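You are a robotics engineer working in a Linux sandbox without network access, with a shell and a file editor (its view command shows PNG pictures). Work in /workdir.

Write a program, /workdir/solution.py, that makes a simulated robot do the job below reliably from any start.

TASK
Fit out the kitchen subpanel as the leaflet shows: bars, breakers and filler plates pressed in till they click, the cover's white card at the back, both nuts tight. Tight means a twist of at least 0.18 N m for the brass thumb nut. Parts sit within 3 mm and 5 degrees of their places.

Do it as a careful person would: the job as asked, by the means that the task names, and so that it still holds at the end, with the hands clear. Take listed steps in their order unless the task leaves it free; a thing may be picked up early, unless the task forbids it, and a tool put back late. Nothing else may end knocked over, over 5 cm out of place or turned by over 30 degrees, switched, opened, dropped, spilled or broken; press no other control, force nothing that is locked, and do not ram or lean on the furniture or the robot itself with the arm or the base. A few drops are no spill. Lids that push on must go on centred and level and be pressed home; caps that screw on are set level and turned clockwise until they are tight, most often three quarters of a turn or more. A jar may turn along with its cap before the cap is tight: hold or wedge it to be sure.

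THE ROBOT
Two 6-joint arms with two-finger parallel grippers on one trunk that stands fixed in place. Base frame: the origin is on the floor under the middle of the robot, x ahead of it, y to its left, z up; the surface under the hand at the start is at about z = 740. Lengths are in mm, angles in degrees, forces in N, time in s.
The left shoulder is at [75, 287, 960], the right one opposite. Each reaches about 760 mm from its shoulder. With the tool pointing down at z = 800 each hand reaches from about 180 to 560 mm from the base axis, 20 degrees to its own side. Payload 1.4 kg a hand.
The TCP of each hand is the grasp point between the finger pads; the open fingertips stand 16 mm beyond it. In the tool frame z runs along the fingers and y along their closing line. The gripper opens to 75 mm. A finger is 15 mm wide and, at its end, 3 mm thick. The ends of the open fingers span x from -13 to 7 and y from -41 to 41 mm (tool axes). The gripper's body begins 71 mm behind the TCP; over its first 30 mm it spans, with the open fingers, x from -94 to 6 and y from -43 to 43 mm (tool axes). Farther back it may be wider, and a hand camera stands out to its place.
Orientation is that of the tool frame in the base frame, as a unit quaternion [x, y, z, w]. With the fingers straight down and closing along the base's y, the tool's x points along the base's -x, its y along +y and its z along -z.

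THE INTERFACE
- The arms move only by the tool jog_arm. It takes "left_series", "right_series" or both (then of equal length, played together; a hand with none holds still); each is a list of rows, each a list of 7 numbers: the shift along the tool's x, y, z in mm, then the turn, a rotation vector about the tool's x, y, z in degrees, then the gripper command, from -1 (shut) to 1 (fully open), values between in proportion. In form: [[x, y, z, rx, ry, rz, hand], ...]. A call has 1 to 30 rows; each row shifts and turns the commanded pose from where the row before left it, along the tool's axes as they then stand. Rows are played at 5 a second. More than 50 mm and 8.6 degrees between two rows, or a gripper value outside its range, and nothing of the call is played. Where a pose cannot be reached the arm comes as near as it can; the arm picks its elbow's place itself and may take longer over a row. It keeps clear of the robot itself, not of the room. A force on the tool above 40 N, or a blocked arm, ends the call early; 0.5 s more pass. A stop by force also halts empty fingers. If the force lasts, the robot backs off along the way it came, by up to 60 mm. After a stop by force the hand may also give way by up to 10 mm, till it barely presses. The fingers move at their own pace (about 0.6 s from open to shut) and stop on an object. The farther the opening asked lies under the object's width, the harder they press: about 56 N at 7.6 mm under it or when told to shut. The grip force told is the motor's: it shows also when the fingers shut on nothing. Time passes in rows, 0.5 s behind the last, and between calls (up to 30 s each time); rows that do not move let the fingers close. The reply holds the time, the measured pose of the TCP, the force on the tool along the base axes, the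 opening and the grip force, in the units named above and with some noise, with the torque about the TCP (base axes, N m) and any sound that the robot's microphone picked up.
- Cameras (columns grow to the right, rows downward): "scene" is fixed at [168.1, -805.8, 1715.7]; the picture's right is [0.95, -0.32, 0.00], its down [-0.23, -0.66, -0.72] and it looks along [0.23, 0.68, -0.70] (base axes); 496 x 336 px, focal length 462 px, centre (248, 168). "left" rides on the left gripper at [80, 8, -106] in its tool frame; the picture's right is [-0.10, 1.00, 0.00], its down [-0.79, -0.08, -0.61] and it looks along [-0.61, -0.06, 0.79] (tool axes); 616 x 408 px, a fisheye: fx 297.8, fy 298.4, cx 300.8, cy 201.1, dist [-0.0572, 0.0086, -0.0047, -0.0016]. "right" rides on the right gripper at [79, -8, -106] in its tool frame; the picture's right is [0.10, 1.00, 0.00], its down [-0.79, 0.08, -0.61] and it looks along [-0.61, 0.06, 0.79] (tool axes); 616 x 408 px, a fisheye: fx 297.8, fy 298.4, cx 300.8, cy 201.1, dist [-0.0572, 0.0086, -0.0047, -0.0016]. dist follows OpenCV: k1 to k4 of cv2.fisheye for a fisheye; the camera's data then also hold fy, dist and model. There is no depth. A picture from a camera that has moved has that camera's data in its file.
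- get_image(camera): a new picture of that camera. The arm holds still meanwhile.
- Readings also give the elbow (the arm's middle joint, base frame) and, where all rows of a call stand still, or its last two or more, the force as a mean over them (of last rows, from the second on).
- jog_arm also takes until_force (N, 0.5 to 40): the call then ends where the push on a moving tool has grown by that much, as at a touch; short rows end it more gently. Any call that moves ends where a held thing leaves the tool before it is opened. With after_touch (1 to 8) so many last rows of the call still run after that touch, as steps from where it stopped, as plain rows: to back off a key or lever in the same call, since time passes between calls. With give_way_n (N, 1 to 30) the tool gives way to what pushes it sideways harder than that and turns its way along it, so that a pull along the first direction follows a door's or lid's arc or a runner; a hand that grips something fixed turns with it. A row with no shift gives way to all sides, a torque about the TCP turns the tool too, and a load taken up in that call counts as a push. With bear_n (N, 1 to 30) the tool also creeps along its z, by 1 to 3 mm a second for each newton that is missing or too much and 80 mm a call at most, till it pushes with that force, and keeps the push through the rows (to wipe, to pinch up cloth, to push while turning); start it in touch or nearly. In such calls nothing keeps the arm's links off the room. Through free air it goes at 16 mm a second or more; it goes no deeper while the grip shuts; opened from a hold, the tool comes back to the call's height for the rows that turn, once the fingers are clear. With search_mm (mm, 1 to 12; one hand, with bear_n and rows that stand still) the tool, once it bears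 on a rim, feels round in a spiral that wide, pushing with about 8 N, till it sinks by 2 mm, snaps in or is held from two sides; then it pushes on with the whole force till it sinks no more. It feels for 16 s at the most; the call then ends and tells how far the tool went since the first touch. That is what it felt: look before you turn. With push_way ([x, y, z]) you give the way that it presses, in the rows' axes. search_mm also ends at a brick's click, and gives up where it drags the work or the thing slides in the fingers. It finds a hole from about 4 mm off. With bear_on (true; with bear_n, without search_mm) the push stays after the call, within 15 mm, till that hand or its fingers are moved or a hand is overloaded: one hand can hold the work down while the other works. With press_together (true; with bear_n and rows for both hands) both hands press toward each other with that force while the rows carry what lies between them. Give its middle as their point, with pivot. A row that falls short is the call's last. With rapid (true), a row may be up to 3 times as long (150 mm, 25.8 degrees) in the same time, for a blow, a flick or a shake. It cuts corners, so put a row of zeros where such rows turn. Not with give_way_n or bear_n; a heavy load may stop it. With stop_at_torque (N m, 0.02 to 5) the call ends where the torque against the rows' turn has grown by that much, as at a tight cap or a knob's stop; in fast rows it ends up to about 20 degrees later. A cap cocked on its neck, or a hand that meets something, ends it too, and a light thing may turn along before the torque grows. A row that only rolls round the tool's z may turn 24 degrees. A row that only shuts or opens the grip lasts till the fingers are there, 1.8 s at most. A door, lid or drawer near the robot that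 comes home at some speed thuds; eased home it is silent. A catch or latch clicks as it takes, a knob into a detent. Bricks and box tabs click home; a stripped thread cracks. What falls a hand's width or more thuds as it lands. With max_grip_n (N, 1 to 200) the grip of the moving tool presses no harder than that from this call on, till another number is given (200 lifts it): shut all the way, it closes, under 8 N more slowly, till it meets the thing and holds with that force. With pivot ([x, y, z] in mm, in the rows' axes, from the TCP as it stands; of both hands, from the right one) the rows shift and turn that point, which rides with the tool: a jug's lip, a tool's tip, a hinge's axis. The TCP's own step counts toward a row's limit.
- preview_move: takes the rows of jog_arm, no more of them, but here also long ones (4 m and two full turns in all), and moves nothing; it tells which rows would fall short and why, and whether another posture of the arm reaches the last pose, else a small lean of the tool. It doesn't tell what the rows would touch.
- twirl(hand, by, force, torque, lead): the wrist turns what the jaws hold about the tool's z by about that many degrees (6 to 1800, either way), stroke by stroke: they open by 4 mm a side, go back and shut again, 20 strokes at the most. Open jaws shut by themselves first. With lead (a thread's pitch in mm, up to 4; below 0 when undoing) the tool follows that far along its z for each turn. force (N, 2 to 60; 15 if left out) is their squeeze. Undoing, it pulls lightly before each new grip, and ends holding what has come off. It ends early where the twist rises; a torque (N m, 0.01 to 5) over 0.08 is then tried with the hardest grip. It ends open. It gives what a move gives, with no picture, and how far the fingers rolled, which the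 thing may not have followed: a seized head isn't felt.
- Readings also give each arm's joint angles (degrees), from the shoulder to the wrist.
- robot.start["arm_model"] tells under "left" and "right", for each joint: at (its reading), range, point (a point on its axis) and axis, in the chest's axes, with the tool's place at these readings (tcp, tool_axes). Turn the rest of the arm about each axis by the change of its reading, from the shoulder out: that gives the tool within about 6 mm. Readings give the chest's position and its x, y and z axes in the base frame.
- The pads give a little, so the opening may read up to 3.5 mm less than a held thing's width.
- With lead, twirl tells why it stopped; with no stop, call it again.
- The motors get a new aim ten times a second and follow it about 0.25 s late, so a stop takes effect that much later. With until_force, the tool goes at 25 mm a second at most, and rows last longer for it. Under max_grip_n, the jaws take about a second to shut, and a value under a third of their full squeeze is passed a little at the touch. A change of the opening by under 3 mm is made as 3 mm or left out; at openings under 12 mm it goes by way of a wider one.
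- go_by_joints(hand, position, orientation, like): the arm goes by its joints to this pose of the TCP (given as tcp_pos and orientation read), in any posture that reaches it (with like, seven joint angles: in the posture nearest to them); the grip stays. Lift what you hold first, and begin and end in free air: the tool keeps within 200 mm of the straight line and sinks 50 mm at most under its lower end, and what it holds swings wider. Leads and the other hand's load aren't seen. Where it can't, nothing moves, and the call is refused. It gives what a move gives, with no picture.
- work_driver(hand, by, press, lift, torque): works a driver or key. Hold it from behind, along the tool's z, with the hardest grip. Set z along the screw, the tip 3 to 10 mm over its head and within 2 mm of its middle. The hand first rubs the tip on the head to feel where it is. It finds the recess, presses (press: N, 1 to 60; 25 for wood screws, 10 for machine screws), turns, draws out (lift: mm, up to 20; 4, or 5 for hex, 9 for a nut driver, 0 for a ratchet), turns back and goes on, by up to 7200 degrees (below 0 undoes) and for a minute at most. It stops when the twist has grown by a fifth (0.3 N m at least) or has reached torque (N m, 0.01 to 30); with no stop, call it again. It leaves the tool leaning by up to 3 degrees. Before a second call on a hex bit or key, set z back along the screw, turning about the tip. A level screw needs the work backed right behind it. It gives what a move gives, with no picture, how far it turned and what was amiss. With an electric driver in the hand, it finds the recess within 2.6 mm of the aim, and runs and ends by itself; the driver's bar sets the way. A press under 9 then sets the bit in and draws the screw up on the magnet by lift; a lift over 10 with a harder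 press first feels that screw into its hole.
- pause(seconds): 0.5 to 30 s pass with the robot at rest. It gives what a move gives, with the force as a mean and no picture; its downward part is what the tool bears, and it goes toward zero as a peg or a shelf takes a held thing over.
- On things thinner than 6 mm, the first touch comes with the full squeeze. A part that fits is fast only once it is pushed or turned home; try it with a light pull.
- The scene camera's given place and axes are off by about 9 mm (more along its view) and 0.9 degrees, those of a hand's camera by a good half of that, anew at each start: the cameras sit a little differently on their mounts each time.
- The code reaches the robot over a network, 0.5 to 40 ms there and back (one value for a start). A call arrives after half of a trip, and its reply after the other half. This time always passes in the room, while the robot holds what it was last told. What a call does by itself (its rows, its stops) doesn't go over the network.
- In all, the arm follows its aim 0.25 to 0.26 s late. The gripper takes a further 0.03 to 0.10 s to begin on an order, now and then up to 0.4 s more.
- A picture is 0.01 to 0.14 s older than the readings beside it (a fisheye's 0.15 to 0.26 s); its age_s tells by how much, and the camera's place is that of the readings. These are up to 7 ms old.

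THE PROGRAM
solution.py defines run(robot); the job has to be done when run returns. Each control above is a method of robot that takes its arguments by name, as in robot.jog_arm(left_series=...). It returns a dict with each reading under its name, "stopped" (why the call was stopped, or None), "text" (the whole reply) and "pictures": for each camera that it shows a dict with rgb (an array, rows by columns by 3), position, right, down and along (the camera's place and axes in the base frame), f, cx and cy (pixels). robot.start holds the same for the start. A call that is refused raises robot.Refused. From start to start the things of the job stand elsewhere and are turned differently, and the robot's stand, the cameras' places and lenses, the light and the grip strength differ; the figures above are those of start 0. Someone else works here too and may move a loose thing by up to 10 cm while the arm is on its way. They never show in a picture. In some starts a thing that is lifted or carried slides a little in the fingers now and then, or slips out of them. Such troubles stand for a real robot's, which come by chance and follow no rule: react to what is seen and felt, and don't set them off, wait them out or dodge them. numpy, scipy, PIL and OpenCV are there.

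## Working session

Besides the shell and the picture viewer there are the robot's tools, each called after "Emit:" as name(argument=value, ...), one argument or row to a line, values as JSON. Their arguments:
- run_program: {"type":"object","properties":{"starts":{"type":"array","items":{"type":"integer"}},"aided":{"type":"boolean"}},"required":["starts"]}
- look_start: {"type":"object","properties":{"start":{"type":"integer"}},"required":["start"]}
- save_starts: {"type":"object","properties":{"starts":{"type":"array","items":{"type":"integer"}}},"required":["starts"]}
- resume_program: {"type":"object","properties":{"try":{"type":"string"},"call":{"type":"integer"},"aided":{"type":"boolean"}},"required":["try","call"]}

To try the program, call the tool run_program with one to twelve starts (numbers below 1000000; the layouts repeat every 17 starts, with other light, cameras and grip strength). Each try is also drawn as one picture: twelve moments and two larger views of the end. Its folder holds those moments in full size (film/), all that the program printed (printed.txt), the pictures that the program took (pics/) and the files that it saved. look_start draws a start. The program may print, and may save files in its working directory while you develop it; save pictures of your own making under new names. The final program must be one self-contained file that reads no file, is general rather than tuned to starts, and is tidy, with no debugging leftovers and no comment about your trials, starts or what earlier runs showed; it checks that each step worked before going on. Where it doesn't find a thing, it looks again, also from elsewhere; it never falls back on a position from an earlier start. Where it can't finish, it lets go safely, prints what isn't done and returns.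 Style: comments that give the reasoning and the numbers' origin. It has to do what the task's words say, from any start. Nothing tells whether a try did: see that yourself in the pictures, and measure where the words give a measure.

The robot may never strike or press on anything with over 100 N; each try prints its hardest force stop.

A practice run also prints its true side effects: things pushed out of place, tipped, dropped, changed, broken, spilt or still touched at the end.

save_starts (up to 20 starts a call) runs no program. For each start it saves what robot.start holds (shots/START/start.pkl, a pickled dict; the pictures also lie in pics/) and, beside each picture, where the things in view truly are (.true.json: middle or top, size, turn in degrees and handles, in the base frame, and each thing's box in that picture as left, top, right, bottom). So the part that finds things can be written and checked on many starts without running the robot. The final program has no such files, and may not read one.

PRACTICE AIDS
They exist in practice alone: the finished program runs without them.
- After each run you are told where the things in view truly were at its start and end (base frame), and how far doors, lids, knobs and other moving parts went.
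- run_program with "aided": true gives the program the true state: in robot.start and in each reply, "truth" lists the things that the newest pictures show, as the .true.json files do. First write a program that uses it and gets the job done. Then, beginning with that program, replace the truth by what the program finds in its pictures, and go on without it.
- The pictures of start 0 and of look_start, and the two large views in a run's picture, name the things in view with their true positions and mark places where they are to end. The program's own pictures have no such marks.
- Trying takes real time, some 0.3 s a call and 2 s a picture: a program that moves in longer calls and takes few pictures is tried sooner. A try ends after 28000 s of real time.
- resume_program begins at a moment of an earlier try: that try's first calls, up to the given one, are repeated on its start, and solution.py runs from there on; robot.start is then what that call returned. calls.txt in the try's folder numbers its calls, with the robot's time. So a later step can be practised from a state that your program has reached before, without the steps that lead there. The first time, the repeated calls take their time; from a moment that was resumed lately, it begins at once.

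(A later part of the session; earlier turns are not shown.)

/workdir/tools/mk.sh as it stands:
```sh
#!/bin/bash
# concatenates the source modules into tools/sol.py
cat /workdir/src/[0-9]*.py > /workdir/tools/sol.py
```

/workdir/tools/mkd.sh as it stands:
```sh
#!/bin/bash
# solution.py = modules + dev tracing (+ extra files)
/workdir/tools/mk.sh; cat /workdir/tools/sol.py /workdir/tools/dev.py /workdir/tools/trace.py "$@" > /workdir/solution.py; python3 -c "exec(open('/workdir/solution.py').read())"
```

```bash
cd /workdir; cat src/85_handle.py src/90_job.py
```

```text
# ---------------------------------------------------------------------------------------------
# Moving about, looking for things, taking and leaving them
# ---------------------------------------------------------------------------------------------

CRUISE = 850.0  # the lowest point of hand and load travels this high; the tallest parts stand up to 822
# The left hand's views of the bench, mirrored for the right: heading and distance from the shoulder, roll, lean.
SURVEY = [(-45, 330, 0, 5), (-35, 370, 80, 20), (-20, 420, 0, -20), (-10, 300, 0, 5), (-15, 370, -80, 20),
          (20, 370, 80, 20), (30, 330, 0, 5)]


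def posture(arm, direction, distance, roll=0, lean=0, height=0):
    side = SIDES[arm.side]
    return arm.base @ turn(Z, side * direction) @ shift(distance, 0, height) @ turn(Z, side * roll) @ turn(Y, lean) @ DOWN


class Handler(World):
    def __init__(self, robot):
        super().__init__(robot)
        self.active = set(self.arms.values())  # the arms that are not parked

    # ----- free moves

    def raised(self, arm, tool):
        return shift(z=max(CRUISE - carry(tool, arm.outline())[:, Z].min(), 0)) @ tool

    def rise(self, arm):
        top = self.raised(arm, arm.pose)
        if top[Z, 3] > arm.pose[Z, 3] + 12:
            arm.line(top)

    def swing(self, arm, tool):
        """Go up, and over to above this pose, by the first of ever wider detours that is clear."""
        self.rise(arm)
        terrain, outline = Terrain([thing for thing in self.found() if thing.root is not arm.held]), arm.outline()[::3]
        ends, routes = [arm.pose, self.raised(arm, tool)], []
        for up, back in ((0, 0), (50, 0), (40, 70), (100, 70), (60, 140), (60, -60)):
            vias = [shift(*back * unit(arm.base[:2, 3] - end[:2, 3]), up) @ end for end in ends if up]
            angles = arm.swing_angles(vias + ends[1:], 25 if arm.held is self.cover else 44)
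            clear = terrain.clearance(carry(arm.rough_poses(angles), outline), terrain.WIDE)
            routes.append((min(clear.min() - min(clear[0], clear[-1], 20) + 5, 0), angles))
            if routes[-1][0] == 0:
                break
        path = tool_pose(arm.base, max(routes, key=lambda route: route[0])[1])
        arm.play([*path[1:], path[-1]])

    def park(self, arm):
        if arm in self.active:
            self.swing(arm, posture(arm, 30, 260))
            self.active.discard(arm)

    def travel(self, arm, tool):
        for other in self.active - {arm}:
            self.park(other)
        self.active.add(arm)
        self.swing(arm, tool)

    # ----- finding things

    def tour(self, arm, scatter=0.0):
        views, random = [], np.random.default_rng(round(10 * scatter))
        for values in SURVEY[:: -1 if arm not in self.active else 1]:
            self.travel(arm, posture(arm, *values + scatter * random.uniform(-1, 1, 4) * (10, 30, 25, 10), -40 * scatter))
            views.append(arm.picture())
        return views

    def survey(self):
        """Look over the whole bench with both hands, and again from other places while anything is missing."""
        for scatter in (0, 0.7, 1):
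            views = []
            for arm in self.arms.values():
                if not arm.held:
                    views += self.tour(arm, scatter)
                    if arm.mount is arm.given_mount:
                        arm.find_mount(views[-4:])
            if self.enclosure.local is None:
                self.locate_first(views)
            for thing in self.things:
                if thing in self.lost and self.enclosure.local is not None:
                    self.find_in(thing, views)
            if not self.lost - {self.carrier, *self.named("leaflet")} and (scatter or not self.lost):
                return

    def find_in(self, thing, views):
        if thing is self.carrier and self.locate_carrier(views):
            return True
        floors = (0, BOARD) if thing.local is None else (0, BOARD, BOARD, RIM)  # what was dropped may lie on the panel
        return self.locate(thing, views, TABLE + np.array(floors))

    def views_of(self, point, arm):
        """Three views of a place from about 300 mm. A loaded hand keeps its bearing, so as not to swing the load."""
        views, out = [], point - arm.base[:3, 3]
        if arm.held:
            tools = [turn(Z, angle) @ inverse(arm.base) @ self.raised(arm, arm.pose) for angle in (0, 10, -10)]
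            tools = [shift(z=50) @ arm.base @ tool for tool in tools]
        else:
            lean = np.clip((np.linalg.norm(out[:2]) - 480) / 7, 0, 30)
            tools = turn(Z, heading(out)) @ turn(Y, -lean) @ turn(Z, [-60, 0, 60]) @ DOWN
            tools = shift(*point[:2], TABLE) @ tools @ shift(40, 0, -180)
        for tool in tools:
            self.travel(arm, tool)
            self.look(arm)
            views.append(self.view)
        return views

    def nearest_arm(self, point):
        return min(self.arms.values(), key=lambda arm: (not arm.held, np.linalg.norm(point - arm.base[:3, 3])))

    def recover(self):
        """Find what is lost: near where it was last, else anywhere on the bench."""
        for thing in self.things:
            if thing in self.lost and thing.local is not None:
                views = self.views_of(thing.middle, self.nearest_arm(thing.middle))
                for lost in [other for other in self.things if other in self.lost and other.local is not None]:
                    self.find_in(lost, views)
        if self.lost - {self.carrier, *self.named("leaflet")}:
            self.survey()

    def check(self, arm):
        """Look, and give up the present step if anything has moved."""
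        before = set(self.lost)
        fits = self.look(arm)
        if arm.held in self.lost and not self.reconsider(arm.held):
            self.lost.discard(arm.held)  # the fingers tell that it is still there
        if self.lost - before:
            raise Setback("not in its place: " + ", ".join(thing.name for thing in self.lost - before))
        return fits

    # ----- taking and leaving

    def descend(self, arm, tool):
        """From above down to the pose that this function gives for a height of 0, looking on the way."""
        arm.line(tool(24))
        self.check(arm)
        arm.line(tool(4))
        arm.line(tool(0))
        if arm.home_in(tool(0), 1.6, 2) > 4.5:
            raise Setback("the hand didn't get down")

    def take(self, thing, hop):
        """Pick the thing up. Gives False, with nothing touched, if a close look shows that the plan has to change."""
        arm, planned = hop.arm, thing.pose
        arm.set_opening(hop.opening, wait=False)
        self.travel(arm, planned @ hop.approach)
        if not thing.kind.large:
            self.belief.loosen(thing, spread(1.5, 3))
        self.look(arm)
        if not thing.kind.large:
            self.reconsider(thing)
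            self.settle(thing)
        if self.lost & set(self.known) or np.greater(gap(planned @ hop.approach, thing.pose @ hop.approach), (6, 8)).any():
            return False
        self.descend(arm, lambda height: shift(z=height) @ thing.pose @ hop.approach)
        # Closing, the pads centre the part and lay it along them; in their own plane it stays as it was.
        step = step_of(inverse(arm.pose) @ thing.pose @ hop.grasp, (0, 0, 10)) * (1, 0, 1, 0, 1, 0)
        skew = gap(hop.grasp, hop.approach)[1]
        arm.set_opening(0)
        if arm.opening < 4 or abs(arm.opening + 0.7 - hop.width) > 3 + skew:
            self.belief.loosen(thing, spread(3, 5))
            arm.set_opening(hop.opening)
            raise Setback(f"the fingers didn't close on the {thing.name} as expected")
        arm.held = thing
        thing.put(nudge(step, (0, 0, 10)) @ inverse(hop.grasp), arm, spread(1.5 + skew / 6, 2.5 + skew / 4))
        self.rise(arm)
        self.check(arm)
        if skew > 5:
            self.reconsider(thing)
        return True

    def let_go(self, arm, parent=None):
        thing, arm.held = arm.held, None
        thing.hand_over(parent, spread(1, np.degrees(1.5 / thing.shape.radius)))
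        arm.set_opening(arm.opening + GAPE)

    def set_down(self, arm, spot):
        thing = arm.held
        self.travel(arm, spot @ inverse(thing.local))
        self.check(arm)
        self.descend(arm, lambda height: shift(z=height) @ spot @ inverse(thing.local))
        self.let_go(arm)
        arm.line(arm.pose @ shift(z=-20))
        self.rise(arm)
        self.look(arm)
        if thing in self.lost and not thing.kind.large:
            self.reconsider(thing)
        self.settle(thing)

    @property
    def known(self):
        return [thing for thing in self.things if thing.local is not None]


# ---------------------------------------------------------------------------------------------
# The job
# ---------------------------------------------------------------------------------------------

# A part's place in the enclosure's frame, and heights over it (mm): where the part is clear of its
# neighbours, where it is clear of its own pins, stab or studs, and where it rests once it has found
# them. aside is how far along x it keeps away from its neighbour on the way down.
Seat = collections.namedtuple("Seat", "name pose clear hover rests clicks aside", defaults=[0])
COVER_TOP = RIM + 2.5
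BREAKER_SLOTS = {1.5: "black", 3: "red", 4: "red", 5: "yellow", 7: "blue", 8: "green", 9: "blue"}  # as the leaflet shows
FILLER_SLOTS = (6, 10)
NUT_RESTS = 5.5  # height at which a nut meets its stud's thread, whose pitch is 1 mm


def seats(way):
    """The leaflet's steps in order; way (1 or -1) is the direction in which the row of breakers grows."""
    def slot(number, height):
        return shift((number - 5.5) * SLOT_PITCH, 0, height)

    return [
        Seat("neutral bar", shift(0, 66, 4), 26, 11, 1.3, True),
        Seat("ground bar", shift(0, -66, 4), 26, 11, 1.3, True),
        *[Seat(BREAKER_SLOTS[number] + " breaker", slot(number, 8.5), 68, 14, 1.3, True, 4 * way)
          for number in sorted(BREAKER_SLOTS)[::way]],
        Seat("cover", shift(z=RIM), 34, 20, 0, False),
        *[Seat("nut", shift(*k * STUD, COVER_TOP), 30, 17, NUT_RESTS, False) for k in (-1, 1)],
        *[Seat("filler", slot(number, COVER_TOP - 7), 22, 10, 1.3, True) for number in FILLER_SLOTS],
    ]


class Fitter(Handler):
    def offset(self, thing, place):
        """How far a part's middle is to the side of and above where it would be at a place in the enclosure."""
        off = carry(inverse(self.enclosure.pose) @ thing.pose, thing.shape.middle) - carry(place, thing.shape.middle)
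        return np.linalg.norm(off[:2]), off[Z]

    def insert(self, arm, seat, place):
        """Set the held part on its seat. A light push lets its lead-in find the way; only then comes the firm one."""
        thing = arm.held

        def tool(height, aside=0):
            return self.enclosure.pose @ shift(aside, 0, height) @ place @ inverse(thing.local)

        self.travel(arm, tool(seat.clear, seat.aside))
        self.check(arm)
        arm.line(tool(seat.clear, seat.aside))
        self.check(arm)
        if seat.aside:
            arm.home_in(tool(seat.clear, seat.aside), 2.5)
            arm.line(tool(seat.hover + 4, seat.aside))
            self.check(arm)
        arm.clicked = False
        for force in (26, 26, 30, 30, 30):
            for _ in range(4):
                arm.line(tool(seat.hover))
                self.check(arm)
                if self.offset(thing, place)[0] < 1.1 and gap(arm.pose, tool(seat.hover))[1] < 1.5:
                    break
            arm.bear(5, 1.8)
            self.belief.loosen(self.enclosure, spread([0.3, 0.3, 0], [0, 0, 0.15]))
            self.check(arm)
            aside, height = self.offset(thing, place)
            caught = aside < 2.2 and height < seat.rests + 1.8
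            if caught and seat.clicks and not arm.clicked:
                arm.bear(force, 2.4)
                self.belief.loosen(self.enclosure, spread([1, 1, 0], [0, 0, 0.5]))
                arm.bear(1, 2)
            else:
                arm.bear(1, 1.2)
            if arm.clicked if seat.clicks else caught:
                self.let_go(arm, self.enclosure)
                thing.put(place @ shift(z=0 if seat.clicks else seat.rests), self.enclosure, spread(0.6, np.degrees(0.7 / thing.shape.radius)))
                return
            arm.line(shift(z=seat.hover - height) @ arm.pose)
        raise Setback(f"the {thing.name} doesn't go home")

    def longest_stroke(self, nut):
        """The arm, and the tool's poses round a nut (in the enclosure's frame), that turn it the farthest clockwise."""
        terrain, yaws, options = Terrain(self.found(nut)), np.arange(360, 0, -7.5), []
        table = grasps("nut")
        for grasp in table.pose[(table.family == 0) & (table.pose[:, Z, Z] < -0.6)]:
            tools = shift(*nut.local[:2, 3], COVER_TOP) @ turn(Z, yaws) @ grasp
            free = terrain.crowding(self.enclosure.pose @ tools, np.full(len(yaws), 25.2), np.full(len(yaws), 25.2 + GAPE), 3) < np.inf
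            for arm in self.arms.values():
                fine = free & (strain(arm, self.enclosure.pose @ tools, NUT_RESTS, 2.5) < np.inf)
                runs = np.cumprod([np.roll(fine, -k) for k in range(len(yaws) - 1)], 0).sum(0)
                options.append((runs.max() + 10 * -grasp[Z, Z] - grasp[Z, 3] / 3, arm, np.roll(tools, -runs.argmax(), 0)[:runs.max()]))
        _, arm, tools = max(options, key=lambda option: option[0] if len(option[2]) > 3 else -99)
        if len(tools) <= 3:
            raise Setback("a stud is out of reach")
        return arm, tools[:28]

    def tighten(self, nut):
        """Turn it stroke by stroke till it is down on the cover and the twist has grown to 0.3 N m."""
        arm, stroke = self.longest_stroke(nut)

        def tools(lift=0):
            return list(self.enclosure.pose @ shift(z=lift + max(nut.local[Z, 3] - COVER_TOP, 0)) @ stroke)

        arm.set_opening(25 + GAPE, wait=False)
        self.travel(arm, tools()[0])
        self.check(arm)
        self.descend(arm, lambda height: tools(height)[0])
        degrees, spare = 7.5 * (len(stroke) - 1), 500
        for _ in range(int(3600 / degrees) + 4):
            arm.set_opening(0)
            if abs(arm.opening - 24.7) > 3:
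                arm.set_opening(25 + GAPE)
                raise Setback("the fingers didn't close on the nut as expected")
            stopped = not arm.follow(tools()[1:], stop_at_torque=0.3)
            arm.set_opening(25 + GAPE)
            reached = np.argmin([gap(arm.pose, tool)[1] for tool in tools()])
            nut.local = shift(z=-min(7.5 * reached / 360, max(nut.local[Z, 3] - COVER_TOP, 0))) @ nut.local
            self.belief.loosen(nut, spread([0, 0, 0.3], 0))
            self.check(arm)
            if nut.local[Z, 3] < COVER_TOP + 0.9:
                spare -= degrees
                if stopped and spare < 0:
                    return
            arm.follow(tools()[reached::-1])
            arm.home_in(tools()[0], 2, 1)
        raise Setback("the nut doesn't get tight")

    def bring(self, thing, seat, failures):
        """One hop toward the seat. Tells whether the part is in."""
        router = Router(self, thing, failures)
        hop = router.first_hop(self.enclosure.pose @ seat.pose @ thing.kind.sameness, seat.clear - 10)
        if hop is None and thing.name.endswith("bar") and thing.pose[Z, Z] < 0.5:
            hop = router.righting_hop()
        if hop is None:
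            raise Setback(f"no way to get the {thing.name} to its place")
        if thing.parent is None:
            failures[hop.arm, hop.family] += 1
            self.take(thing, hop)
            failures[hop.arm, hop.family] -= 1
        elif hop.final:
            places = seat.pose @ thing.kind.sameness
            self.insert(hop.arm, seat, min(places, key=lambda place: gap(self.enclosure.pose @ place, hop.target)[1]))
        else:
            self.set_down(hop.arm, hop.target)

    def install(self, seat):
        """Tells whether the seat got its part."""
        failures, setbacks, thing = collections.Counter(), 0, None
        for _ in range(24):
            try:
                if self.lost & set(self.known):
                    self.recover()
                loose = [thing for thing in self.named(seat.name) if thing.parent is None and thing not in self.lost]
                if thing is None or thing in self.lost:
                    thing = min(loose, key=lambda thing: np.linalg.norm(thing.middle - self.enclosure.middle), default=None)
                if thing is None or self.enclosure in self.lost:
                    return False
                if thing.parent is not self.enclosure:
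                    self.bring(thing, seat, failures)
                if thing.parent is self.enclosure:
                    if seat.name == "nut":
                        self.tighten(thing)
                    return True
            except Setback as setback:
                print(f"{seat.name}: {setback}")
                setbacks += 1
                for arm in self.arms.values():
                    if arm.held and arm.opening < 4:
                        self.lost.add(arm.held)
                        self.let_go(arm)
                if setbacks > 7:
                    break
        return False

    def work(self):
        """Gives the names of the parts that are not in."""
        self.survey()
        if self.enclosure in self.lost:
            return [seat.name for seat in seats(1)]
        outward = self.enclosure.middle - self.nearest_arm(self.enclosure.middle).base[:3, 3]
        steps = seats(1 if outward[:2] @ self.enclosure.pose[:2, X] > 0 else -1)
        while steps and self.install(steps[0]):
            steps.pop(0)
        return [seat.name for seat in steps]


def run(robot):
    fitter = Fitter(robot)
    missing = fitter.work()
    for arm in fitter.arms.values():
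        fitter.park(arm)
    print("Not done: " + ", ".join(missing) if missing else "The subpanel is fitted out.")
```

```bash
cd /workdir; tools/mkd.sh; ls v/DRAW
```

```text
v/DRAW
```

Emit:
run_program(
  starts=[1,5],
)

```text
start 1: the program ran to its end; ended at 226 s after 131 calls; force stops 0; side effects: wj ground is still touched; picture: runs/021_start1/film.png
truly, at the start (base frame, mm): subpanel enclosure middle [355.0, 49.0, 775.0], turned 3.0 degrees; subpanel cover middle [388.0, 440.0, 753.0], turned -18.0 degrees; black double breaker middle [295.0, -127.0, 782.0], turned -90.0 degrees; red single breaker middle [405.0, -117.0, 782.0], turned -90.0 degrees; red single breaker middle [295.0, -250.0, 782.0], turned -90.0 degrees; yellow single breaker middle [405.0, -223.0, 782.0], turned -90.0 degrees; blue single breaker middle [295.0, -195.0, 782.0], turned -90.0 degrees; green single breaker middle [405.0, -170.0, 782.0], turned -90.0 degrees; blue single breaker middle [295.0, -305.0, 782.0], turned -90.0 degrees; white neutral bar middle [480.0, -168.0, 761.0], turned -90.0 degrees; green ground bar middle [553.0, -248.0, 756.0], turned -154.0 degrees; white filler plate middle [397.0, -270.0, 756.0], turned -90.0 degrees; white filler plate middle [397.0, -320.0, 756.0], turned -90.0 degrees; brass thumb nut middle [497.0, -312.0, 757.0], turned -168.0 degrees; brass thumb nut middle [544.0, 5.0, 748.0], turned 57.0 degrees; breaker carrier middle [390.0, -215.0, 748.0], turned -90.0 degrees
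truly, at the end (base frame, mm): subpanel enclosure middle [355.0, 49.0, 775.0], turned 3.0 degrees; subpanel cover middle [388.0, 440.0, 753.0], turned -18.0 degrees; black double breaker middle [295.0, -127.0, 782.0], turned -90.0 degrees; red single breaker middle [405.0, -117.0, 782.0], turned -90.0 degrees; red single breaker middle [295.0, -250.0, 782.0], turned -90.0 degrees; yellow single breaker middle [405.0, -223.0, 782.0], turned -90.0 degrees; blue single breaker middle [295.0, -195.0, 782.0], turned -90.0 degrees; green single breaker middle [405.0, -170.0, 782.0], turned -90.0 degrees; blue single breaker middle [295.0, -305.0, 782.0], turned -90.0 degrees; white neutral bar middle [351.0, 115.0, 756.0], turned -177.0 degrees; green ground bar middle [283.0, -423.0, 946.0], turned 151.0 degrees; white filler plate middle [397.0, -270.0, 756.0], turned -90.0 degrees; white filler plate middle [397.0, -320.0, 756.0], turned -90.0 degrees; brass thumb nut middle [497.0, -312.0, 757.0], turned -168.0 degrees; brass thumb nut middle [544.0, 5.0, 748.0], turned 57.0 degrees; breaker carrier middle [390.0, -215.0, 748.0], turned -90.0 degrees
neutral bar: not in its place: carrier
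ground bar: the fingers didn't close on the ground bar as expected
ground bar: the fingers didn't close on the ground bar as expected
ground bar: the fingers didn't close on the ground bar as expected
ground bar: stopped in row 6 (right hand): the held thing left the tool; the commanded pose is now the measured one
ground bar: no way to get the ground bar to its place
ground bar: no way to get the ground bar to its place
ground bar: no way to get the ground bar to its place
ground bar: no way to get the ground bar to its place
Not done: ground bar, black breaker, red breaker, red breaker, yellow breaker, blue breaker, green breaker, blue breaker, cover, nut, nut, filler, filler

start 5: the program ran to its end; ended at 342 s after 239 calls; force stops 0; side effects: wj neutral is still touched; picture: runs/021_start5/film.png
truly, at the start (base frame, mm): subpanel enclosure middle [364.0, 141.0, 775.0], turned -82.0 degrees; subpanel cover middle [406.0, 430.0, 753.0], turned -176.0 degrees; black double breaker middle [295.0, -77.0, 782.0], turned -90.0 degrees; red single breaker middle [405.0, -67.0, 782.0], turned -90.0 degrees; red single breaker middle [295.0, -200.0, 782.0], turned -90.0 degrees; yellow single breaker middle [405.0, -173.0, 782.0], turned -90.0 degrees; blue single breaker middle [295.0, -145.0, 782.0], turned -90.0 degrees; green single breaker middle [405.0, -120.0, 782.0], turned -90.0 degrees; blue single breaker middle [295.0, -255.0, 782.0], turned -90.0 degrees; white neutral bar middle [480.0, -118.0, 761.0], turned -90.0 degrees; green ground bar middle [555.0, -204.0, 755.0], turned -63.0 degrees; white filler plate middle [397.0, -220.0, 756.0], turned -90.0 degrees; white filler plate middle [397.0, -270.0, 756.0], turned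 -90.0 degrees; brass thumb nut middle [474.0, -241.0, 757.0], turned -116.0 degrees; brass thumb nut middle [540.0, -18.0, 748.0], turned -45.0 degrees; breaker carrier middle [390.0, -165.0, 748.0], turned -90.0 degrees
truly, at the end (base frame, mm): subpanel enclosure middle [364.0, 141.0, 775.0], turned -82.0 degrees; subpanel cover middle [406.0, 430.0, 753.0], turned -176.0 degrees; black double breaker middle [295.0, -77.0, 782.0], turned -90.0 degrees; red single breaker middle [405.0, -67.0, 782.0], turned -90.0 degrees; red single breaker middle [295.0, -200.0, 782.0], turned -90.0 degrees; yellow single breaker middle [405.0, -173.0, 782.0], turned -90.0 degrees; blue single breaker middle [295.0, -145.0, 782.0], turned -90.0 degrees; green single breaker middle [405.0, -120.0, 782.0], turned -90.0 degrees; blue single breaker middle [295.0, -255.0, 782.0], turned -90.0 degrees; white neutral bar middle [329.0, -439.0, 929.0], turned 151.0 degrees; green ground bar middle [555.0, -204.0, 755.0], turned -63.0 degrees; white filler plate middle [397.0, -220.0, 756.0], turned -90.0 degrees; white filler plate middle [397.0, -270.0, 756.0], turned -90.0 degrees; brass thumb nut middle [474.0, -241.0, 757.0], turned -116.0 degrees; brass thumb nut middle [540.0, -18.0, 748.0], turned -45.0 degrees; breaker carrier middle [390.0, -165.0, 748.0], turned -90.0 degrees
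neutral bar: the neutral bar doesn't go home
neutral bar: the neutral bar doesn't go home
neutral bar: the neutral bar doesn't go home
neutral bar: the neutral bar doesn't go home
neutral bar: no way to get the neutral bar to its place
neutral bar: no way to get the neutral bar to its place
neutral bar: no way to get the neutral bar to its place
neutral bar: no way to get the neutral bar to its place
Not done: neutral bar, ground bar, black breaker, red breaker, red breaker, yellow breaker, blue breaker, green breaker, blue breaker, cover, nut, nut, filler, filler
```

```bash
cd /workdir; cat runs/021_start1/log.txt
```

```text
 SURVEY [0 t0 c0]
   choose True cover [393. 438. 753.] yaw-18 tilt0
   choose True leaflet [708.  71. 872.] yaw-2 tilt0
   choose True red breaker [ 410. -121.  783.] yaw-90 tilt0
   choose True red breaker [ 299. -254.  783.] yaw-90 tilt0
   choose True blue breaker [ 299. -199.  783.] yaw-90 tilt0
   choose True blue breaker [ 299. -310.  783.] yaw-90 tilt0
   choose True green breaker [ 410. -173.  782.] yaw-90 tilt0
   choose True yellow breaker [ 410. -227.  783.] yaw-90 tilt0
   choose True black breaker [ 299. -130.  783.] yaw-90 tilt0
   choose True carrier [ 394. -217.  749.] yaw-0 tilt0
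   choose True neutral bar [ 484. -171.  760.] yaw-90 tilt0
   choose True ground bar [ 558. -253.  756.] yaw-154 tilt88
   choose True filler [ 401. -324.  756.] yaw-91 tilt0
   choose True filler [ 401. -274.  757.] yaw90 tilt0
   choose True nut [ 501. -316.  757.] yaw121 tilt0
   choose True nut [548.   2. 748.] yaw-133 tilt0
 surveyed [30 t48 c62] [] [array([-0.4, -0. ,  0.2, -0.6,  1.9, -0.1]), array([ 0.4,  1.9, -0.1, -2.3, -1.7,  4.7])]
INSTALL neutral bar [30 t48 c62] 375MB
  plan 0.0s neutral bar [ 484. -171.  760.] yaw-90 tilt0 right fam1 tilt10>10 skew0 FINAL
  take [30 t48 c62]
    look 32 r d3.8/0.4 enc:77/149 
    reconsider True neutral bar [ 485. -172.  763.] yaw-90 tilt1 by 0/0
    look 34 r d2.4/0.4 lea:42/103 enc:74/141 
    down [ 0.5 -0.  -0.2  0.2 -0.4  0.2] [-0.  1.  1.]
    look 39 r d0.6/0.6 neu:65/70 enc:69/110 hand[-1.1  0.3 -0.4  0.5 -1.4 -0. ]
  took True w11.5/12.2 [-1.7 -0.2  0.9  0.5  1.8 -0.1]
  plan 0.0s neutral bar [ 483. -173.  855.] yaw-89 tilt2 right fam-1 tilt10>12 skew0 FINAL
  insert [39 t87 c64] tilt12
    follow ground bar
    look 41 r d1.1/0.3 enc:66/210 car:34/69 neu:41/70 gre:48/107 yel:18/15 hand[-0.  -0.5 -0.2  0.4  0.  -0. ] rel[ -2.2  -0.8 110.6  -0.    0.6  -0.4] F[4. 6. 1.]
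    follow red breaker
    look 43 r d1.8/0.3 enc:74/226 car:11/27 neu:26/64 gro:47/52 hand[-0. -0. -0.  0.  0.  0.] rel[-0.6  1.4 27.5  0.1  0.6  0.1] F[-0.  0.  0.]
    reconsider False neutral bar [357. 109. 783.] yaw-177 tilt1 by 0/0
 SETBACK [43 t93 c66] not in its place: carrier
 RECOVER [43 t93 c66] ['carrier']
    look 46 r d2.9/0.3 enc:71/193 neu:39/68 yel:34/40 nut:40/23 hand[ 0.1 -0.2  0.   0.1 -0.3  0.5]
    look 48 r d2.9/0.2 enc:75/250 neu:51/72 gre:30/53 hand[-0.2  0.1 -0.1  0.2  0.3 -0.2]
    look 50 r d4.2/0.3 enc:70/199 neu:45/64 yel:48/155 nut:46/38 hand[-0.   0.   0.1 -0.1 -0.2 -0.2]
   choose True green breaker [ 411. -179.  782.] yaw-90 tilt0
   choose True carrier [ 392. -218.  749.] yaw-1 tilt0
  plan 0.0s neutral bar [426.  48. 907.] yaw173 tilt1 right fam-1 tilt13>12 skew0 FINAL
  insert [50 t101 c70] tilt12
    look 52 r d1.2/0.2 enc:67/214 neu:37/68 hand[-0. -0. -0.  0.  0.  0.] rel[  0.9  -2.4 103.8   0.1   0.2   0. ] F[ 1.  3. -0.]
    look 54 r d2.5/0.3 enc:74/229 neu:26/69 hand[-0. -0. -0.  0.  0.  0.] rel[-4.5 -1.3 34.7 -0.7  0.9  0.3] F[0. 0. 0.]
    reconsider False neutral bar [361. 111. 790.] yaw-177 tilt1 by 0/0
    look 56 r d1.4/0.7 enc:73/225 neu:21/68 gro:49/47 hand[-0. -0. -0.  0.  0.  0.] rel[-0.6  2.4  7.5  0.5 -0.5 -0.5] F[-1.  1. -0.]
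    reconsider False neutral bar [358. 107. 762.] yaw-178 tilt1 by 0/0
    look 58 r d1.4/0.3 enc:75/227 neu:23/68 gro:49/48 hand[-0. -0. -0.  0.  0.  0.] rel[ 0.5  1.4  7.9  0.2 -0.1  0.3] F[-2. -4. -1.]
    reconsider False neutral bar [357. 108. 763.] yaw-177 tilt0 by 0/0
    look 60 r d0.7/0.5 enc:77/216 neu:24/68 gro:49/46 hand[-0. -0. -0.  0.  0.  0.] rel[ 0.8  0.2 10.2  0.1 -0.1 -0.1] F[-0. -0. -0.]
    reconsider False neutral bar [356. 109. 765.] yaw-177 tilt0 by 0/0
    look 62 r d1.0/0.2 enc:75/231 neu:22/68 hand[-0. -0. -0.  0.  0.  0.] rel[-0.6 -2.7  8.5 -0.4  0.4 -0.2] F[ 1. -0.  4.]
    reconsider False neutral bar [357. 112. 763.] yaw-177 tilt1 by 0/0
    look 66 r d1.1/0.4 enc:77/231 neu:23/67 gro:49/48 hand[-0. -0. -0.  0.  0.  0.] rel[ 0.2 -2.4  7.9 -0.1  0.   0.4] F[1. 1. 2.]
    reconsider False neutral bar [357. 112. 763.] yaw-177 tilt0 by 0/0
    look 68 r d0.3/0.3 enc:74/225 neu:22/70 gro:47/48 hand[-0. -0. -0.  0.  0.  0.] rel[ 1.2 -0.1  6.7  0.1 -0.2 -0.1] F[ 1.  1. -0.]
    reconsider False neutral bar [356. 109. 762.] yaw-177 tilt0 by 0/0
    look 70 r d0.6/0.3 enc:73/232 neu:22/68 hand[-0. -0. -0.  0.  0.  0.] rel[ 0.8  0.9  6.8 -0.  -0.3  0.1] F[0. 1. 0.]
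    reconsider False neutral bar [356. 108. 762.] yaw-177 tilt0 by 0/0
    look 72 r d0.5/0.2 enc:77/220 neu:23/70 hand[-0. -0. -0.  0.  0.  0.] rel[ 1.5  4.3 10.4  0.9 -0.3  0. ] F[-0. -1. -2.]
    reconsider False neutral bar [356. 105. 765.] yaw-177 tilt1 by 0/0
    look 74 r d0.8/0.2 enc:74/226 neu:24/69 hand[-0. -0. -0.  0.  0.  0.] rel[-0.3 -0.7  1.9 -0.3  0.3 -0.1] F[1. 2. 4.]
    reconsider False neutral bar [357. 110. 757.] yaw-177 tilt1 by 0/0
      ! 75  heard: snap
    bear 26 [-1. -2. 21.] True
INSTALL ground bar [77 t138 c80] 571MB
  plan 0.1s ground bar [ 559. -258.  758.] yaw-154 tilt82 right fam3 tilt43>40 skew0 [ 486. -273.  750.] up1.0
  take [77 t138 c81]
    look 80 r d1.2/0.5  
  took False w74.0/60.0 False
  plan 0.8s ground bar [ 559. -253.  756.] yaw-154 tilt90 right fam2 tilt11>20 skew0 [373.  21. 756.] up0.0
  take [80 t143 c82]
    follow green breaker
    look 82 r d2.7/0.6 enc:68/185 
    reconsider True ground bar [ 556. -256.  767.] yaw26 tilt91 by 10/175
  took False w35.9/22.0 False
  plan 0.1s ground bar [ 556. -256.  767.] yaw26 tilt91 right fam3 tilt52>40 skew0 [ 489. -279.  750.] up1.0
  take [82 t148 c83]
    follow ground bar
    look 84 r d1.8/0.4  
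    reconsider True ground bar [ 559. -253.  756.] yaw26 tilt91 by 0/0
  took False w74.0/60.0 False
  plan 0.1s ground bar [ 559. -253.  756.] yaw26 tilt91 right fam3 tilt52>40 skew0 [ 486. -274.  750.] up1.0
  take [84 t152 c84]
    look 86 r d1.6/0.3  
    reconsider True ground bar [ 559. -253.  757.] yaw26 tilt91 by 0/0
    look 88 r d1.0/0.3 car:43/49 
    down [ 2.4 -0.   1.9 -0.1  0.1  0.1] [-4. -2.  1.]
 SETBACK [94 t163 c85] the fingers didn't close on the ground bar as expected
  plan 0.1s ground bar [ 559. -254.  756.] yaw26 tilt90 right fam3 tilt50>40 skew0 [ 502. -277.  750.] up1.0
  take [94 t163 c85]
    look 97 r d0.7/0.2  
    reconsider True ground bar [ 558. -254.  756.] yaw26 tilt90 by 0/0
    look 99 r d1.6/0.4  
    down [ 0.3  0.5  0.3  0.3 -0.  -0.5] [-2. -1.  0.]
 SETBACK [103 t172 c86] the fingers didn't close on the ground bar as expected
  plan 0.2s ground bar [ 559. -254.  757.] yaw27 tilt89 right fam3 tilt50>40 skew0 [ 502. -223.  750.] up1.0
  take [103 t172 c87]
    look 106 r d0.7/0.4  
    look 108 r d1.2/0.7  
    down [ 1.1 -0.4  0.6  0.4 -0.1 -0.8] [-1.  0.  2.]
 SETBACK [112 t182 c87] the fingers didn't close on the ground bar as expected
  plan 0.6s ground bar [ 559. -254.  757.] yaw27 tilt89 right fam2 tilt22>30 skew0 [358. 212. 748.] up0.0
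  take [112 t182 c88]
      ! 113 stopped in row 6 (right hand): the held thing left the tool; the commanded pose is now the measured one 
 SETBACK [113 t184 c88] stopped in row 6 (right hand): the held thing left the tool; the commanded pose is now the measured one
  plan 0.5s ground bar [ 559. -254.  757.] yaw27 tilt89 right fam3 tilt50>40 skew0 [ 502. -222.  750.] up1.0
  take [113 t184 c89]
    look 115 r d0.7/0.2 gro:25/146 
    reconsider False ground bar [ 559. -254.  757.] yaw27 tilt89 by 0/0
  took False w73.6/60.0 False
 RECOVER [115 t186 c89] ['ground bar']
    look 117 r d1.5/0.5  
    look 119 r d0.4/0.2 enc:69/230 
    look 121 r d1.4/0.3 enc:72/162 neu:48/16 
   choose True ground bar [ 580. -286.  757.] yaw19 tilt98
  plan 2.1s ground bar [ 580. -286.  757.] yaw19 tilt98 right fam2 tilt23>30 skew0 [268. 201. 748.] up0.0
  take [121 t194 c94]
    look 123 r d2.3/0.5 enc:67/152 
    reconsider True ground bar [ 577. -288.  758.] yaw19 tilt102 by 1/5
    look 125 r d1.2/0.3 enc:66/73 
    down [ 1.3 -0.2  0.6 -0.2  0.1  0.1] [-3. -0.  1.]
    follow ground bar
    look 130 r d0.4/0.5 enc:67/162 gro:73/123 hand[-5.7  1.1  0.6  3.   1.6 -1.7]
  took True w23.3/22.0 [ 3.1 -0.6 -4.4 -3.3  1.6  0.1]
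  plan 0.4s ground bar [ 570. -291.  859.] yaw22 tilt104 None
  plan 3.3s ground bar [ 570. -291.  859.] yaw22 tilt104 None
 SETBACK [130 t207 c99] no way to get the ground bar to its place
  plan 0.4s ground bar [ 570. -291.  859.] yaw22 tilt104 None
  plan 3.4s ground bar [ 570. -291.  859.] yaw22 tilt104 None
 SETBACK [130 t207 c102] no way to get the ground bar to its place
  plan 0.4s ground bar [ 570. -291.  859.] yaw22 tilt104 None
  plan 3.3s ground bar [ 570. -291.  859.] yaw22 tilt104 None
 SETBACK [130 t207 c106] no way to get the ground bar to its place
  plan 0.4s ground bar [ 570. -291.  859.] yaw22 tilt104 None
  plan 3.4s ground bar [ 570. -291.  859.] yaw22 tilt104 None
 SETBACK [130 t207 c110] no way to get the ground bar to its place
FAILED ground bar
END [131 t226 c110]
```

```bash
cd /workdir; head -150 runs/021_start5/log.txt
```

```text
 SURVEY [0 t0 c0]
   choose True cover [398. 428. 753.] yaw-176 tilt0
   choose True leaflet [659. 162. 873.] yaw-7 tilt0
   choose True red breaker [392. -71. 782.] yaw-90 tilt0
   choose True red breaker [ 281. -204.  783.] yaw-90 tilt0
   choose True blue breaker [ 281. -148.  782.] yaw-90 tilt0
   choose True blue breaker [ 280. -259.  782.] yaw-90 tilt0
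   choose True green breaker [ 392. -124.  783.] yaw-90 tilt0
   choose True yellow breaker [ 392. -177.  783.] yaw-90 tilt0
   choose True black breaker [282. -80. 783.] yaw-90 tilt0
   choose True carrier [ 376. -169.  749.] yaw-0 tilt0
   choose True neutral bar [ 467. -123.  760.] yaw90 tilt0
   choose True ground bar [ 542. -209.  755.] yaw-63 tilt82
   choose True filler [ 382. -274.  757.] yaw90 tilt0
   choose True filler [ 383. -224.  757.] yaw90 tilt0
   choose True nut [ 460. -246.  757.] yaw-9 tilt0
   choose True nut [527. -22. 748.] yaw-13 tilt0
 surveyed [30 t48 c62] [] [array([-0.3,  0.5, -0.3,  1.2, -0.4, -0.5]), array([ 0. ,  1.9,  0.9,  1.4, -0.8, -1.8])]
INSTALL neutral bar [30 t48 c62] 374MB
  plan 0.0s neutral bar [ 467. -123.  760.] yaw89 tilt0 left fam0 tilt30>30 skew0 FINAL
  take [30 t48 c63]
    follow red breaker
    follow black breaker
    follow yellow breaker
    follow blue breaker
    follow ground bar
    follow red breaker
    follow nut
    look 33 l d3.4/0.4 car:16/176 neu:21/60 gre:13/158 blu:31/132 fil:10/26 
    reconsider False neutral bar [ 467. -123.  760.] yaw89 tilt0 by 0/0
  took False w29.5/15.8 False
 RECOVER [33 t86 c64] ['green breaker', 'neutral bar', 'filler', 'blue breaker', 'carrier']
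    follow blue breaker
    follow black breaker
    follow red breaker
    follow yellow breaker
    follow red breaker
    look 36 r d1.5/0.4 enc:86/232 gro:18/95 
    look 38 r d1.7/0.6 enc:79/214 nut:20/41 
    look 40 r d0.9/0.4 yel:41/108 red:35/79 fil:49/58 
   choose True blue breaker [ 280. -258.  783.] yaw-90 tilt0
   choose True green breaker [ 392. -123.  782.] yaw-90 tilt0
   choose True carrier [ 377. -169.  749.] yaw-0 tilt0
   choose False neutral bar [ 467. -123.  760.] yaw90 tilt0
   choose False neutral bar [ 467. -123.  760.] yaw90 tilt0
   choose False neutral bar [ 467. -123.  760.] yaw90 tilt0
   choose True ground bar [ 543. -208.  754.] yaw-64 tilt81
   choose True filler [ 384. -275.  758.] yaw-87 tilt11
   choose True nut [ 460. -246.  757.] yaw-80 tilt0
    look 42 r d1.5/0.7 enc:78/253 yel:46/154 fil:44/75 
    look 44 r d0.9/0.4 enc:75/222 yel:49/103 
    look 46 r d1.6/0.4 lea:38/79 enc:80/189 nut:36/25 
   choose True neutral bar [ 467. -122.  758.] yaw89 tilt3
  plan 0.0s neutral bar [ 467. -122.  758.] yaw89 tilt3 left fam1 tilt23>20 skew0 FINAL
  take [46 t116 c75]
    follow yellow breaker
    follow nut
    look 49 l d5.2/1.2 enc:75/148 car:45/176 neu:41/80 red:24/172 gre:34/148 blu:26/142 red:38/114 
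    reconsider True neutral bar [ 469. -121.  764.] yaw-92 tilt4 by 6/179
  took False w26.5/12.2 False
 RECOVER [49 t126 c76] ['blue breaker', 'red breaker']
    follow nut
    look 53 r d2.4/0.4 car:48/184 enc:73/248 neu:48/117 fil:46/78 
    look 55 r d1.4/0.0 enc:74/219 fil:47/52 
    look 57 r d1.2/0.3 enc:73/137 neu:47/120 
   choose True red breaker [393. -69. 783.] yaw-90 tilt0
   choose True blue breaker [ 283. -148.  783.] yaw-90 tilt0
  plan 0.0s neutral bar [ 469. -122.  762.] yaw-92 tilt4 right fam0 tilt30>30 skew0 FINAL
  take [57 t141 c80]
    look 59 r d3.6/0.6 enc:76/136 cov:40/27 
    reconsider True neutral bar [ 468. -123.  762.] yaw-90 tilt1 by 0/0
    look 61 r d4.0/0.4 enc:84/80 
    down [-0.5 -0.9 -1.2  0.  -0.2  0.1] [-2. -1.  2.]
    look 68 r d0.8/0.6 enc:76/83 neu:61/62 hand[-0.1 -0.5  0.5  1.8 -0.4  0.9]
  took True w15.2/15.8 [ 0.1 -0.2  0.6  1.1  0.6 -1.7]
  plan 0.0s neutral bar [ 465. -122.  852.] yaw-90 tilt1 right fam-1 tilt30>31 skew0 FINAL
  insert [68 t155 c82] tilt31
    look 70 r d3.7/0.6 enc:74/253 neu:56/60 hand[ 0.3  0.1  0.2  0.3 -0.  -0.1] rel[ -1.4  -4.9 107.6   0.6  -0.8   0.7] F[-5. -5. -1.]
    look 72 r d3.1/0.4 enc:66/199 neu:40/42 hand[-0.2  0.1 -0.1 -0.1  0.1 -0.3] rel[ 3.4  3.3 23.7 -0.2 -0.2 -0.9] F[-5. -5.  0.]
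    look 74 r d1.1/0.4 enc:66/189 hand[ 0.1  0.1  0.3 -0.  -0.5  0.1] rel[ 0.3  2.4 12.8  0.4 -0.4  0.4] F[ 3.  3. -1.]
    look 76 r d0.9/0.2 enc:72/192 hand[-0.1  0.   0.1 -0.  -0.1  0.2] rel[-1.2 -0.1  9.7 -0.  -0.3  0.3] F[ 1.  0. -0.]
    look 78 r d0.5/0.2 enc:66/183 neu:53/16 hand[-0.1 -0.  -0.   0.  -0.1  0.1] rel[-0.8  0.1  9.4  0.1 -0.1  0. ] F[ 2.  2. -1.]
    follow neutral bar
    look 80 r d1.0/0.5 enc:72/150 hand[-0.2 -0.   0.7 -1.3  0.6 -0.2] rel[-0.2  0.8  5.  -1.4  0.8 -0.5] F[-4. -4.  3.]
    look 84 r d0.7/0.2 enc:61/151 hand[0. 0. 0. 0. 0. 0.] rel[ 0.5  0.6  5.4 -0.7  0.3 -0.1] F[ 2.  2. -0.]
    look 86 r d0.6/0.2 enc:72/144 hand[0. 0. 0. 0. 0. 0.] rel[-0.4  0.9  4.1 -0.4  0.4  0.1] F[-1. -2.  4.]
    look 90 r d1.7/0.1 enc:68/145 hand[0. 0. 0. 0. 0. 0.] rel[0.  0.2 4.2 0.  0.  0.2] F[ 4.  4. -1.]
    look 92 r d1.3/0.2 enc:73/146 hand[0. 0. 0. 0. 0. 0.] rel[-0.9  0.8  3.7  0.2  0.1  0.3] F[-4. -5.  4.]
    look 96 r d1.7/0.6 enc:66/150 hand[0. 0. 0. 0. 0. 0.] rel[-0.2  0.1  5.2  0.1  0.1 -0.1] F[ 0.  1. -0.]
    look 98 r d0.4/0.1 enc:68/160 hand[0. 0. 0. 0. 0. 0.] rel[-0.8  0.8  4.3  0.2  0.3 -0.1] F[-2. -1.  5.]
    look 102 r d1.0/0.2 enc:66/147 hand[0. 0. 0. 0. 0. 0.] rel[-0.   0.2  4.5  0.2  0.2  0.1] F[ 3.  1. -1.]
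    look 104 r d1.1/0.1 enc:68/147 hand[0. 0. 0. 0. 0. 0.] rel[-0.6  0.9  4.2  0.4  0.2  0.1] F[-2. -3.  4.]
 SETBACK [106 t198 c88] the neutral bar doesn't go home
  plan 0.0s neutral bar [418. 149. 758.] yaw-82 tilt0 right fam-1 tilt31>31 skew0 FINAL
  insert [106 t198 c88] tilt31
    look 109 r d1.2/0.3 enc:62/256 neu:55/61 hand[ 1.2 -0.3 -0.2  0.4  0.5  0.4] rel[  3.9  -1.2 109.4   0.1   0.1   0.7] F[-8. -6. -1.]
    look 111 r d1.6/0.7 enc:70/208 neu:42/56 hand[-0.5 -0.2 -0.3 -0.3  0.1  0.1] rel[-1.8  4.5 29.   0.1  0.7 -0.6] F[-0. -0. -0.]
    look 113 r d0.6/0.5 enc:69/191 neu:44/30 hand[ 0.2 -0.   0.4  0.  -0.5  0.2] rel[-1.4  0.4 12.3  0.1 -0.5  0.5] F[-6. -6.  1.]
    look 115 r d0.8/0.5 enc:65/162 neu:37/34 hand[-0. -0.  0.  0.  0.  0.] rel[-2.2 -0.2 10.2  0.2  0.1  0. ] F[ 1.  1. -1.]
    look 117 r d0.5/0.1 enc:66/181 neu:41/32 hand[ 0.  -0.  -0.  -0.1 -0.  -0.2] rel[-1.5 -0.2 10.4  0.3  0.2 -0.2] F[1. 1. 0.]
    look 119 r d0.6/0.4 enc:67/179 neu:48/28 hand[ 0.2 -0.   0.1 -0.1  0.   0.1] rel[ 2.6 -1.4 12.  -0.3 -0.5  0.9] F[-1. -1. -0.]
    look 121 r d0.9/0.2 enc:67/146 hand[ 0. -0.  0.  0.  0.  0.] rel[ 0.4  0.4  4.3  0.  -0.1  1.1] F[-4. -4.  3.]
    look 125 r d0.8/0.4 enc:68/151 hand[ 0. -0.  0.  0.  0.  0.] rel[ 0.6 -0.1  5.2 -0.   0.1  0.3] F[2. 1. 0.]
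    look 127 r d1.5/0.3 enc:65/155 hand[ 0. -0.  0.  0.  0.  0.] rel[ 0.6 -0.2  4.1 -0.1  0.3  0.1] F[-1. -2.  5.]
    look 131 r d1.2/0.1 enc:67/156 hand[-0.  -0.   0.2 -0.2  0.1  0.1] rel[ 0.8 -0.1  5.8 -0.4  0.2  0.2] F[-0. -2. -1.]
    look 133 r d0.5/0.2 enc:71/142 hand[-0.  0.  0.  0.  0.  0.] rel[ 0.6 -0.2  4.1 -0.6  0.4  0.2] F[-3. -3.  4.]
    look 137 r d1.1/0.1 enc:67/156 neu:52/17 hand[0.  0.  0.1 0.  0.1 0. ] rel[ 0.8 -0.1  5.4 -0.4  0.2  0.2] F[3. 1. 1.]
    look 139 r d1.0/0.3 enc:69/153 hand[ 0.  -0.1  0.  -0.1 -0.  -0.1] rel[ 0.7 -0.2  4.5 -0.7  0.4 -0.1] F[-2. -2.  4.]
    look 143 r d0.8/0.1 enc:66/169 neu:46/20 hand[-0.1 -0.  -0.   0.4 -0.   0.3] rel[ 0.8 -0.2  5.2  0.2 -0.3  0.2] F[3. 2. 1.]
    look 145 r d0.8/0.3 enc:67/165 neu:45/20 hand[-0.1 -0.1  0.1 -0.1  0.   0.1] rel[ 0.6 -0.2  4.4 -0.  -0.   0.2] F[-3. -4.  5.]
 SETBACK [147 t242 c95] the neutral bar doesn't go home
  plan 0.0s neutral bar [417. 148. 759.] yaw-81 tilt0 right fam-1 tilt30>30 skew0 FINAL
  insert [147 t242 c95] tilt30
    look 150 r d1.5/0.4 enc:73/241 neu:54/67 hand[ 0.4 -0.1 -0.5  0.1 -0.1  0.1] rel[  1.9   0.8 111.6   0.5  -0.5  -0.1] F[-0. -1. -1.]
    look 152 r d1.8/0.2 enc:72/208 neu:37/60 hand[ 0. -0.  0.  0.  0.  0.] rel[-0.3  2.6 27.6  0.4  0.4 -0.2] F[ 6.  4. -2.]
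    look 154 r d1.2/0.1 enc:67/185 neu:39/36 hand[ 0.2  0.1  0.2 -0.  -0.4 -0.1] rel[ 0.5  0.9 12.7 -0.1 -0.2 -0.2] F[ 4.  2. -1.]
    look 156 r d1.2/0.2 enc:66/176 hand[-0.  -0.1  0.1  0.1  0.1 -0.1] rel[-3.   3.8 10.8  0.7  0.5 -0.2] F[3. 2. 3.]
    look 160 r d0.7/0.3 enc:69/171 hand[-0.  0. -0.  0.  0.  0.] rel[-2.8  3.4 10.4  1.   0.8  0. ] F[1. 1. 2.]
    look 162 r d1.0/0.4 enc:71/158 hand[ 0.   0.1 -0.1  0.2  0.1 -0.2] rel[-1.3  1.7 10.7  0.9  0.5  0.5] F[-5. -4.  0.]
    look 164 r d0.9/0.2 enc:67/193 neu:41/33 hand[-0.   0.2  0.   0.1 -0.2 -0.1] rel[-0.4  0.4 11.  -0.2 -0.  -0.5] F[-4. -4.  2.]
    look 166 r d1.1/0.5 enc:69/183 neu:43/31 hand[-0.3  0.1  0.  -0.2 -0.1 -0.1] rel[-0.6  0.2 10.6 -0.8  0.2 -0.8] F[ 0. -1.  5.]
    look 170 r d1.3/0.2 enc:69/176 hand[ 0.   0.   0.1 -0.   0.   0. ] rel[-0.3  0.5 10.  -0.2  0.4  0.3] F[4. 2. 4.]
    look 172 r d0.7/0.1 enc:69/167 hand[ 0.1  0.1 -0.  -0.  -0.1  0. ] rel[-0.2  0.5 10.  -0.2  0.3  0.5] F[1. 1. 6.]
    look 176 r d0.6/0.4 enc:71/179 neu:46/27 hand[-0.  -0.1  0.   0.4 -0.1  0.2] rel[-0.9  0.2 10.7  0.3  0.1  0.3] F[6. 4. 4.]
    look 178 r d0.6/0.1 enc:68/174 neu:43/26 hand[ 0.1 -0.1  0.  -0.1  0.   0. ] rel[-1.   0.2 10.6  0.3  0.1  0.3] F[2. 1. 4.]
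    look 182 r d0.7/0.2 enc:69/175 neu:43/27 hand[ 0.1  0.1 -0.  -0.2 -0.  -0.3] rel[-1.1  0.5 10.8  0.   0.3 -0.1] F[-1.  0.  3.]
    look 184 r d0.3/0.5 enc:70/182 hand[-0.  0.  0. -0.  0. -0.] rel[-1.   0.9 11.   0.1  0.   0.4] F[-2. -1.  1.]
    look 186 r d1.0/0.3 enc:64/189 neu:45/24 hand[ 0.   0.1  0.  -0.1  0.  -0.1] rel[ 0.7  1.  10.7  0.1  0.3 -0.2] F[-5. -4.  4.]
    look 188 r d1.4/0.4 enc:61/157 neu:44/18 hand[ 0.  -0.   0.1 -0.2  0.1  0. ] rel[ 2.2 -0.   6.6 -0.3 -0.2 -0. ] F[ 1.  0. -0.]
    look 190 r d1.0/0.3 enc:74/148 hand[-0.  0.  0.  0.  0.  0.] rel[ 1.6  0.2  4.9 -0.2 -0.1  0. ] F[-1. -1.  6.]
 SETBACK [192 t288 c102] the neutral bar doesn't go home
  plan 0.0s neutral bar [418. 146. 759.] yaw-82 tilt1 right fam-1 tilt30>31 skew0 FINAL
  insert [192 t288 c102] tilt31
    look 195 r d1.5/0.2 enc:72/242 neu:56/62 hand[ 0.4  0.1 -0.6  0.2 -0.5 -0.1] rel[  4.8  -0.1 105.2  -0.2  -1.1  -0.5] F[ 0.  0. -1.]
    look 197 r d1.3/0.4 enc:73/208 neu:40/61 hand[-0.4  0.1 -0.3  0.   0.1 -0.2] rel[-2.3 -0.3 31.2  0.5  0.4 -0.3] F[-1. -0. -0.]
    look 199 r d0.5/0.4 enc:68/162 hand[ 0.  -0.1  0.  -0.1 -0.2  0. ] rel[-1.2  0.4 11.1  0.4  0.1  0.4] F[-1. -1. -0.]
    look 201 r d1.5/0.7 enc:65/178 neu:46/23 hand[-0.1  0.1  0.2  0.1 -0.2  0.2] rel[ 1.1 -0.1  9.4 -0.5 -0.  -0.1] F[ 7.  5. -1.]
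    look 203 r d1.4/0.2 enc:74/146 hand[ 0. -0.  0.  0.  0.  0.] rel[ 1.2  0.4  4.7 -0.6  0.1  0. ] F[-4. -4.  4.]
    look 207 r d1.0/0.1 enc:67/147 hand[ 0. -0.  0.  0.  0.  0.] rel[ 1.1  0.3  5.1 -0.6  0.1  0.1] F[1. 0. 2.]
    look 209 r d0.8/0.2 enc:70/144 hand[ 0. -0.  0.  0.  0.  0.] rel[ 1.2  0.   5.1  0.4 -0.2 -0.1] F[ 2.  2. -0.]
    look 211 r d0.2/0.1 enc:69/170 neu:49/22 hand[ 0.1  0.2 -0.1 -0.   0.1  0.1] rel[ 0.9 -0.1  8.7  0.2 -0.3  0.1] F[-1.  0. -2.]
    look 213 r d0.7/0.2 enc:70/148 hand[-0.  0.  0.  0.  0.  0.] rel[ 0.6  0.4  4.2  0.  -0.2 -0. ] F[-0. -1.  4.]
    look 217 r d0.9/0.1 enc:70/144 hand[-0.  0.  0.  0.  0.  0.] rel[ 0.9  0.4  5.   0.1 -0.2  0.1] F[ 1.  1. -1.]
    look 219 r d1.0/0.1 enc:65/149 hand[-0.  0.  0.  0.  0.  0.] rel[ 0.7  0.3  4.6  0.1 -0.2  0.2] F[ 0. -1.  3.]
    look 223 r d1.1/0.1 enc:68/145 hand[-0.  0.  0.  0.  0.  0.] rel[ 0.9  0.3  4.7  0.2 -0.1  0.1] F[ 1.  0. -1.]
    look 225 r d0.5/0.3 enc:69/140 hand[-0.  0.  0.  0.  0.  0.] rel[ 1.   0.3  4.1 -0.1  0.2 -0. ] F[-1. -3.  4.]
    look 229 r d1.6/0.1 enc:70/151 hand[-0.  0.  0.  0.  0.  0.] rel[ 1.2  0.3  5.7 -0.2  0.1 -0. ] F[-1. -0. -0.]
    look 231 r d1.2/0.2 enc:67/153 hand[-0.  0.  0.  0.  0.  0.] rel[ 1.3  0.3  5.8 -0.1 -0.1 -0.1] F[ 2.  1. -2.]
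    look 233 r d1.2/0.1 enc:67/152 neu:49/20 hand[-0.1 -0.1 -0.1  0.8 -0.6  0.2] rel[ 1.1  0.2  6.3  0.9 -1.2  0.1] F[ 2.  2. -4.]
    look 235 r d1.9/0.2 enc:72/149 hand[-0.  0.  0.  0.  0.  0.] rel[ 0.9  0.2  4.5  0.8 -1.1  0. ] F[-2. -5.  3.]
```

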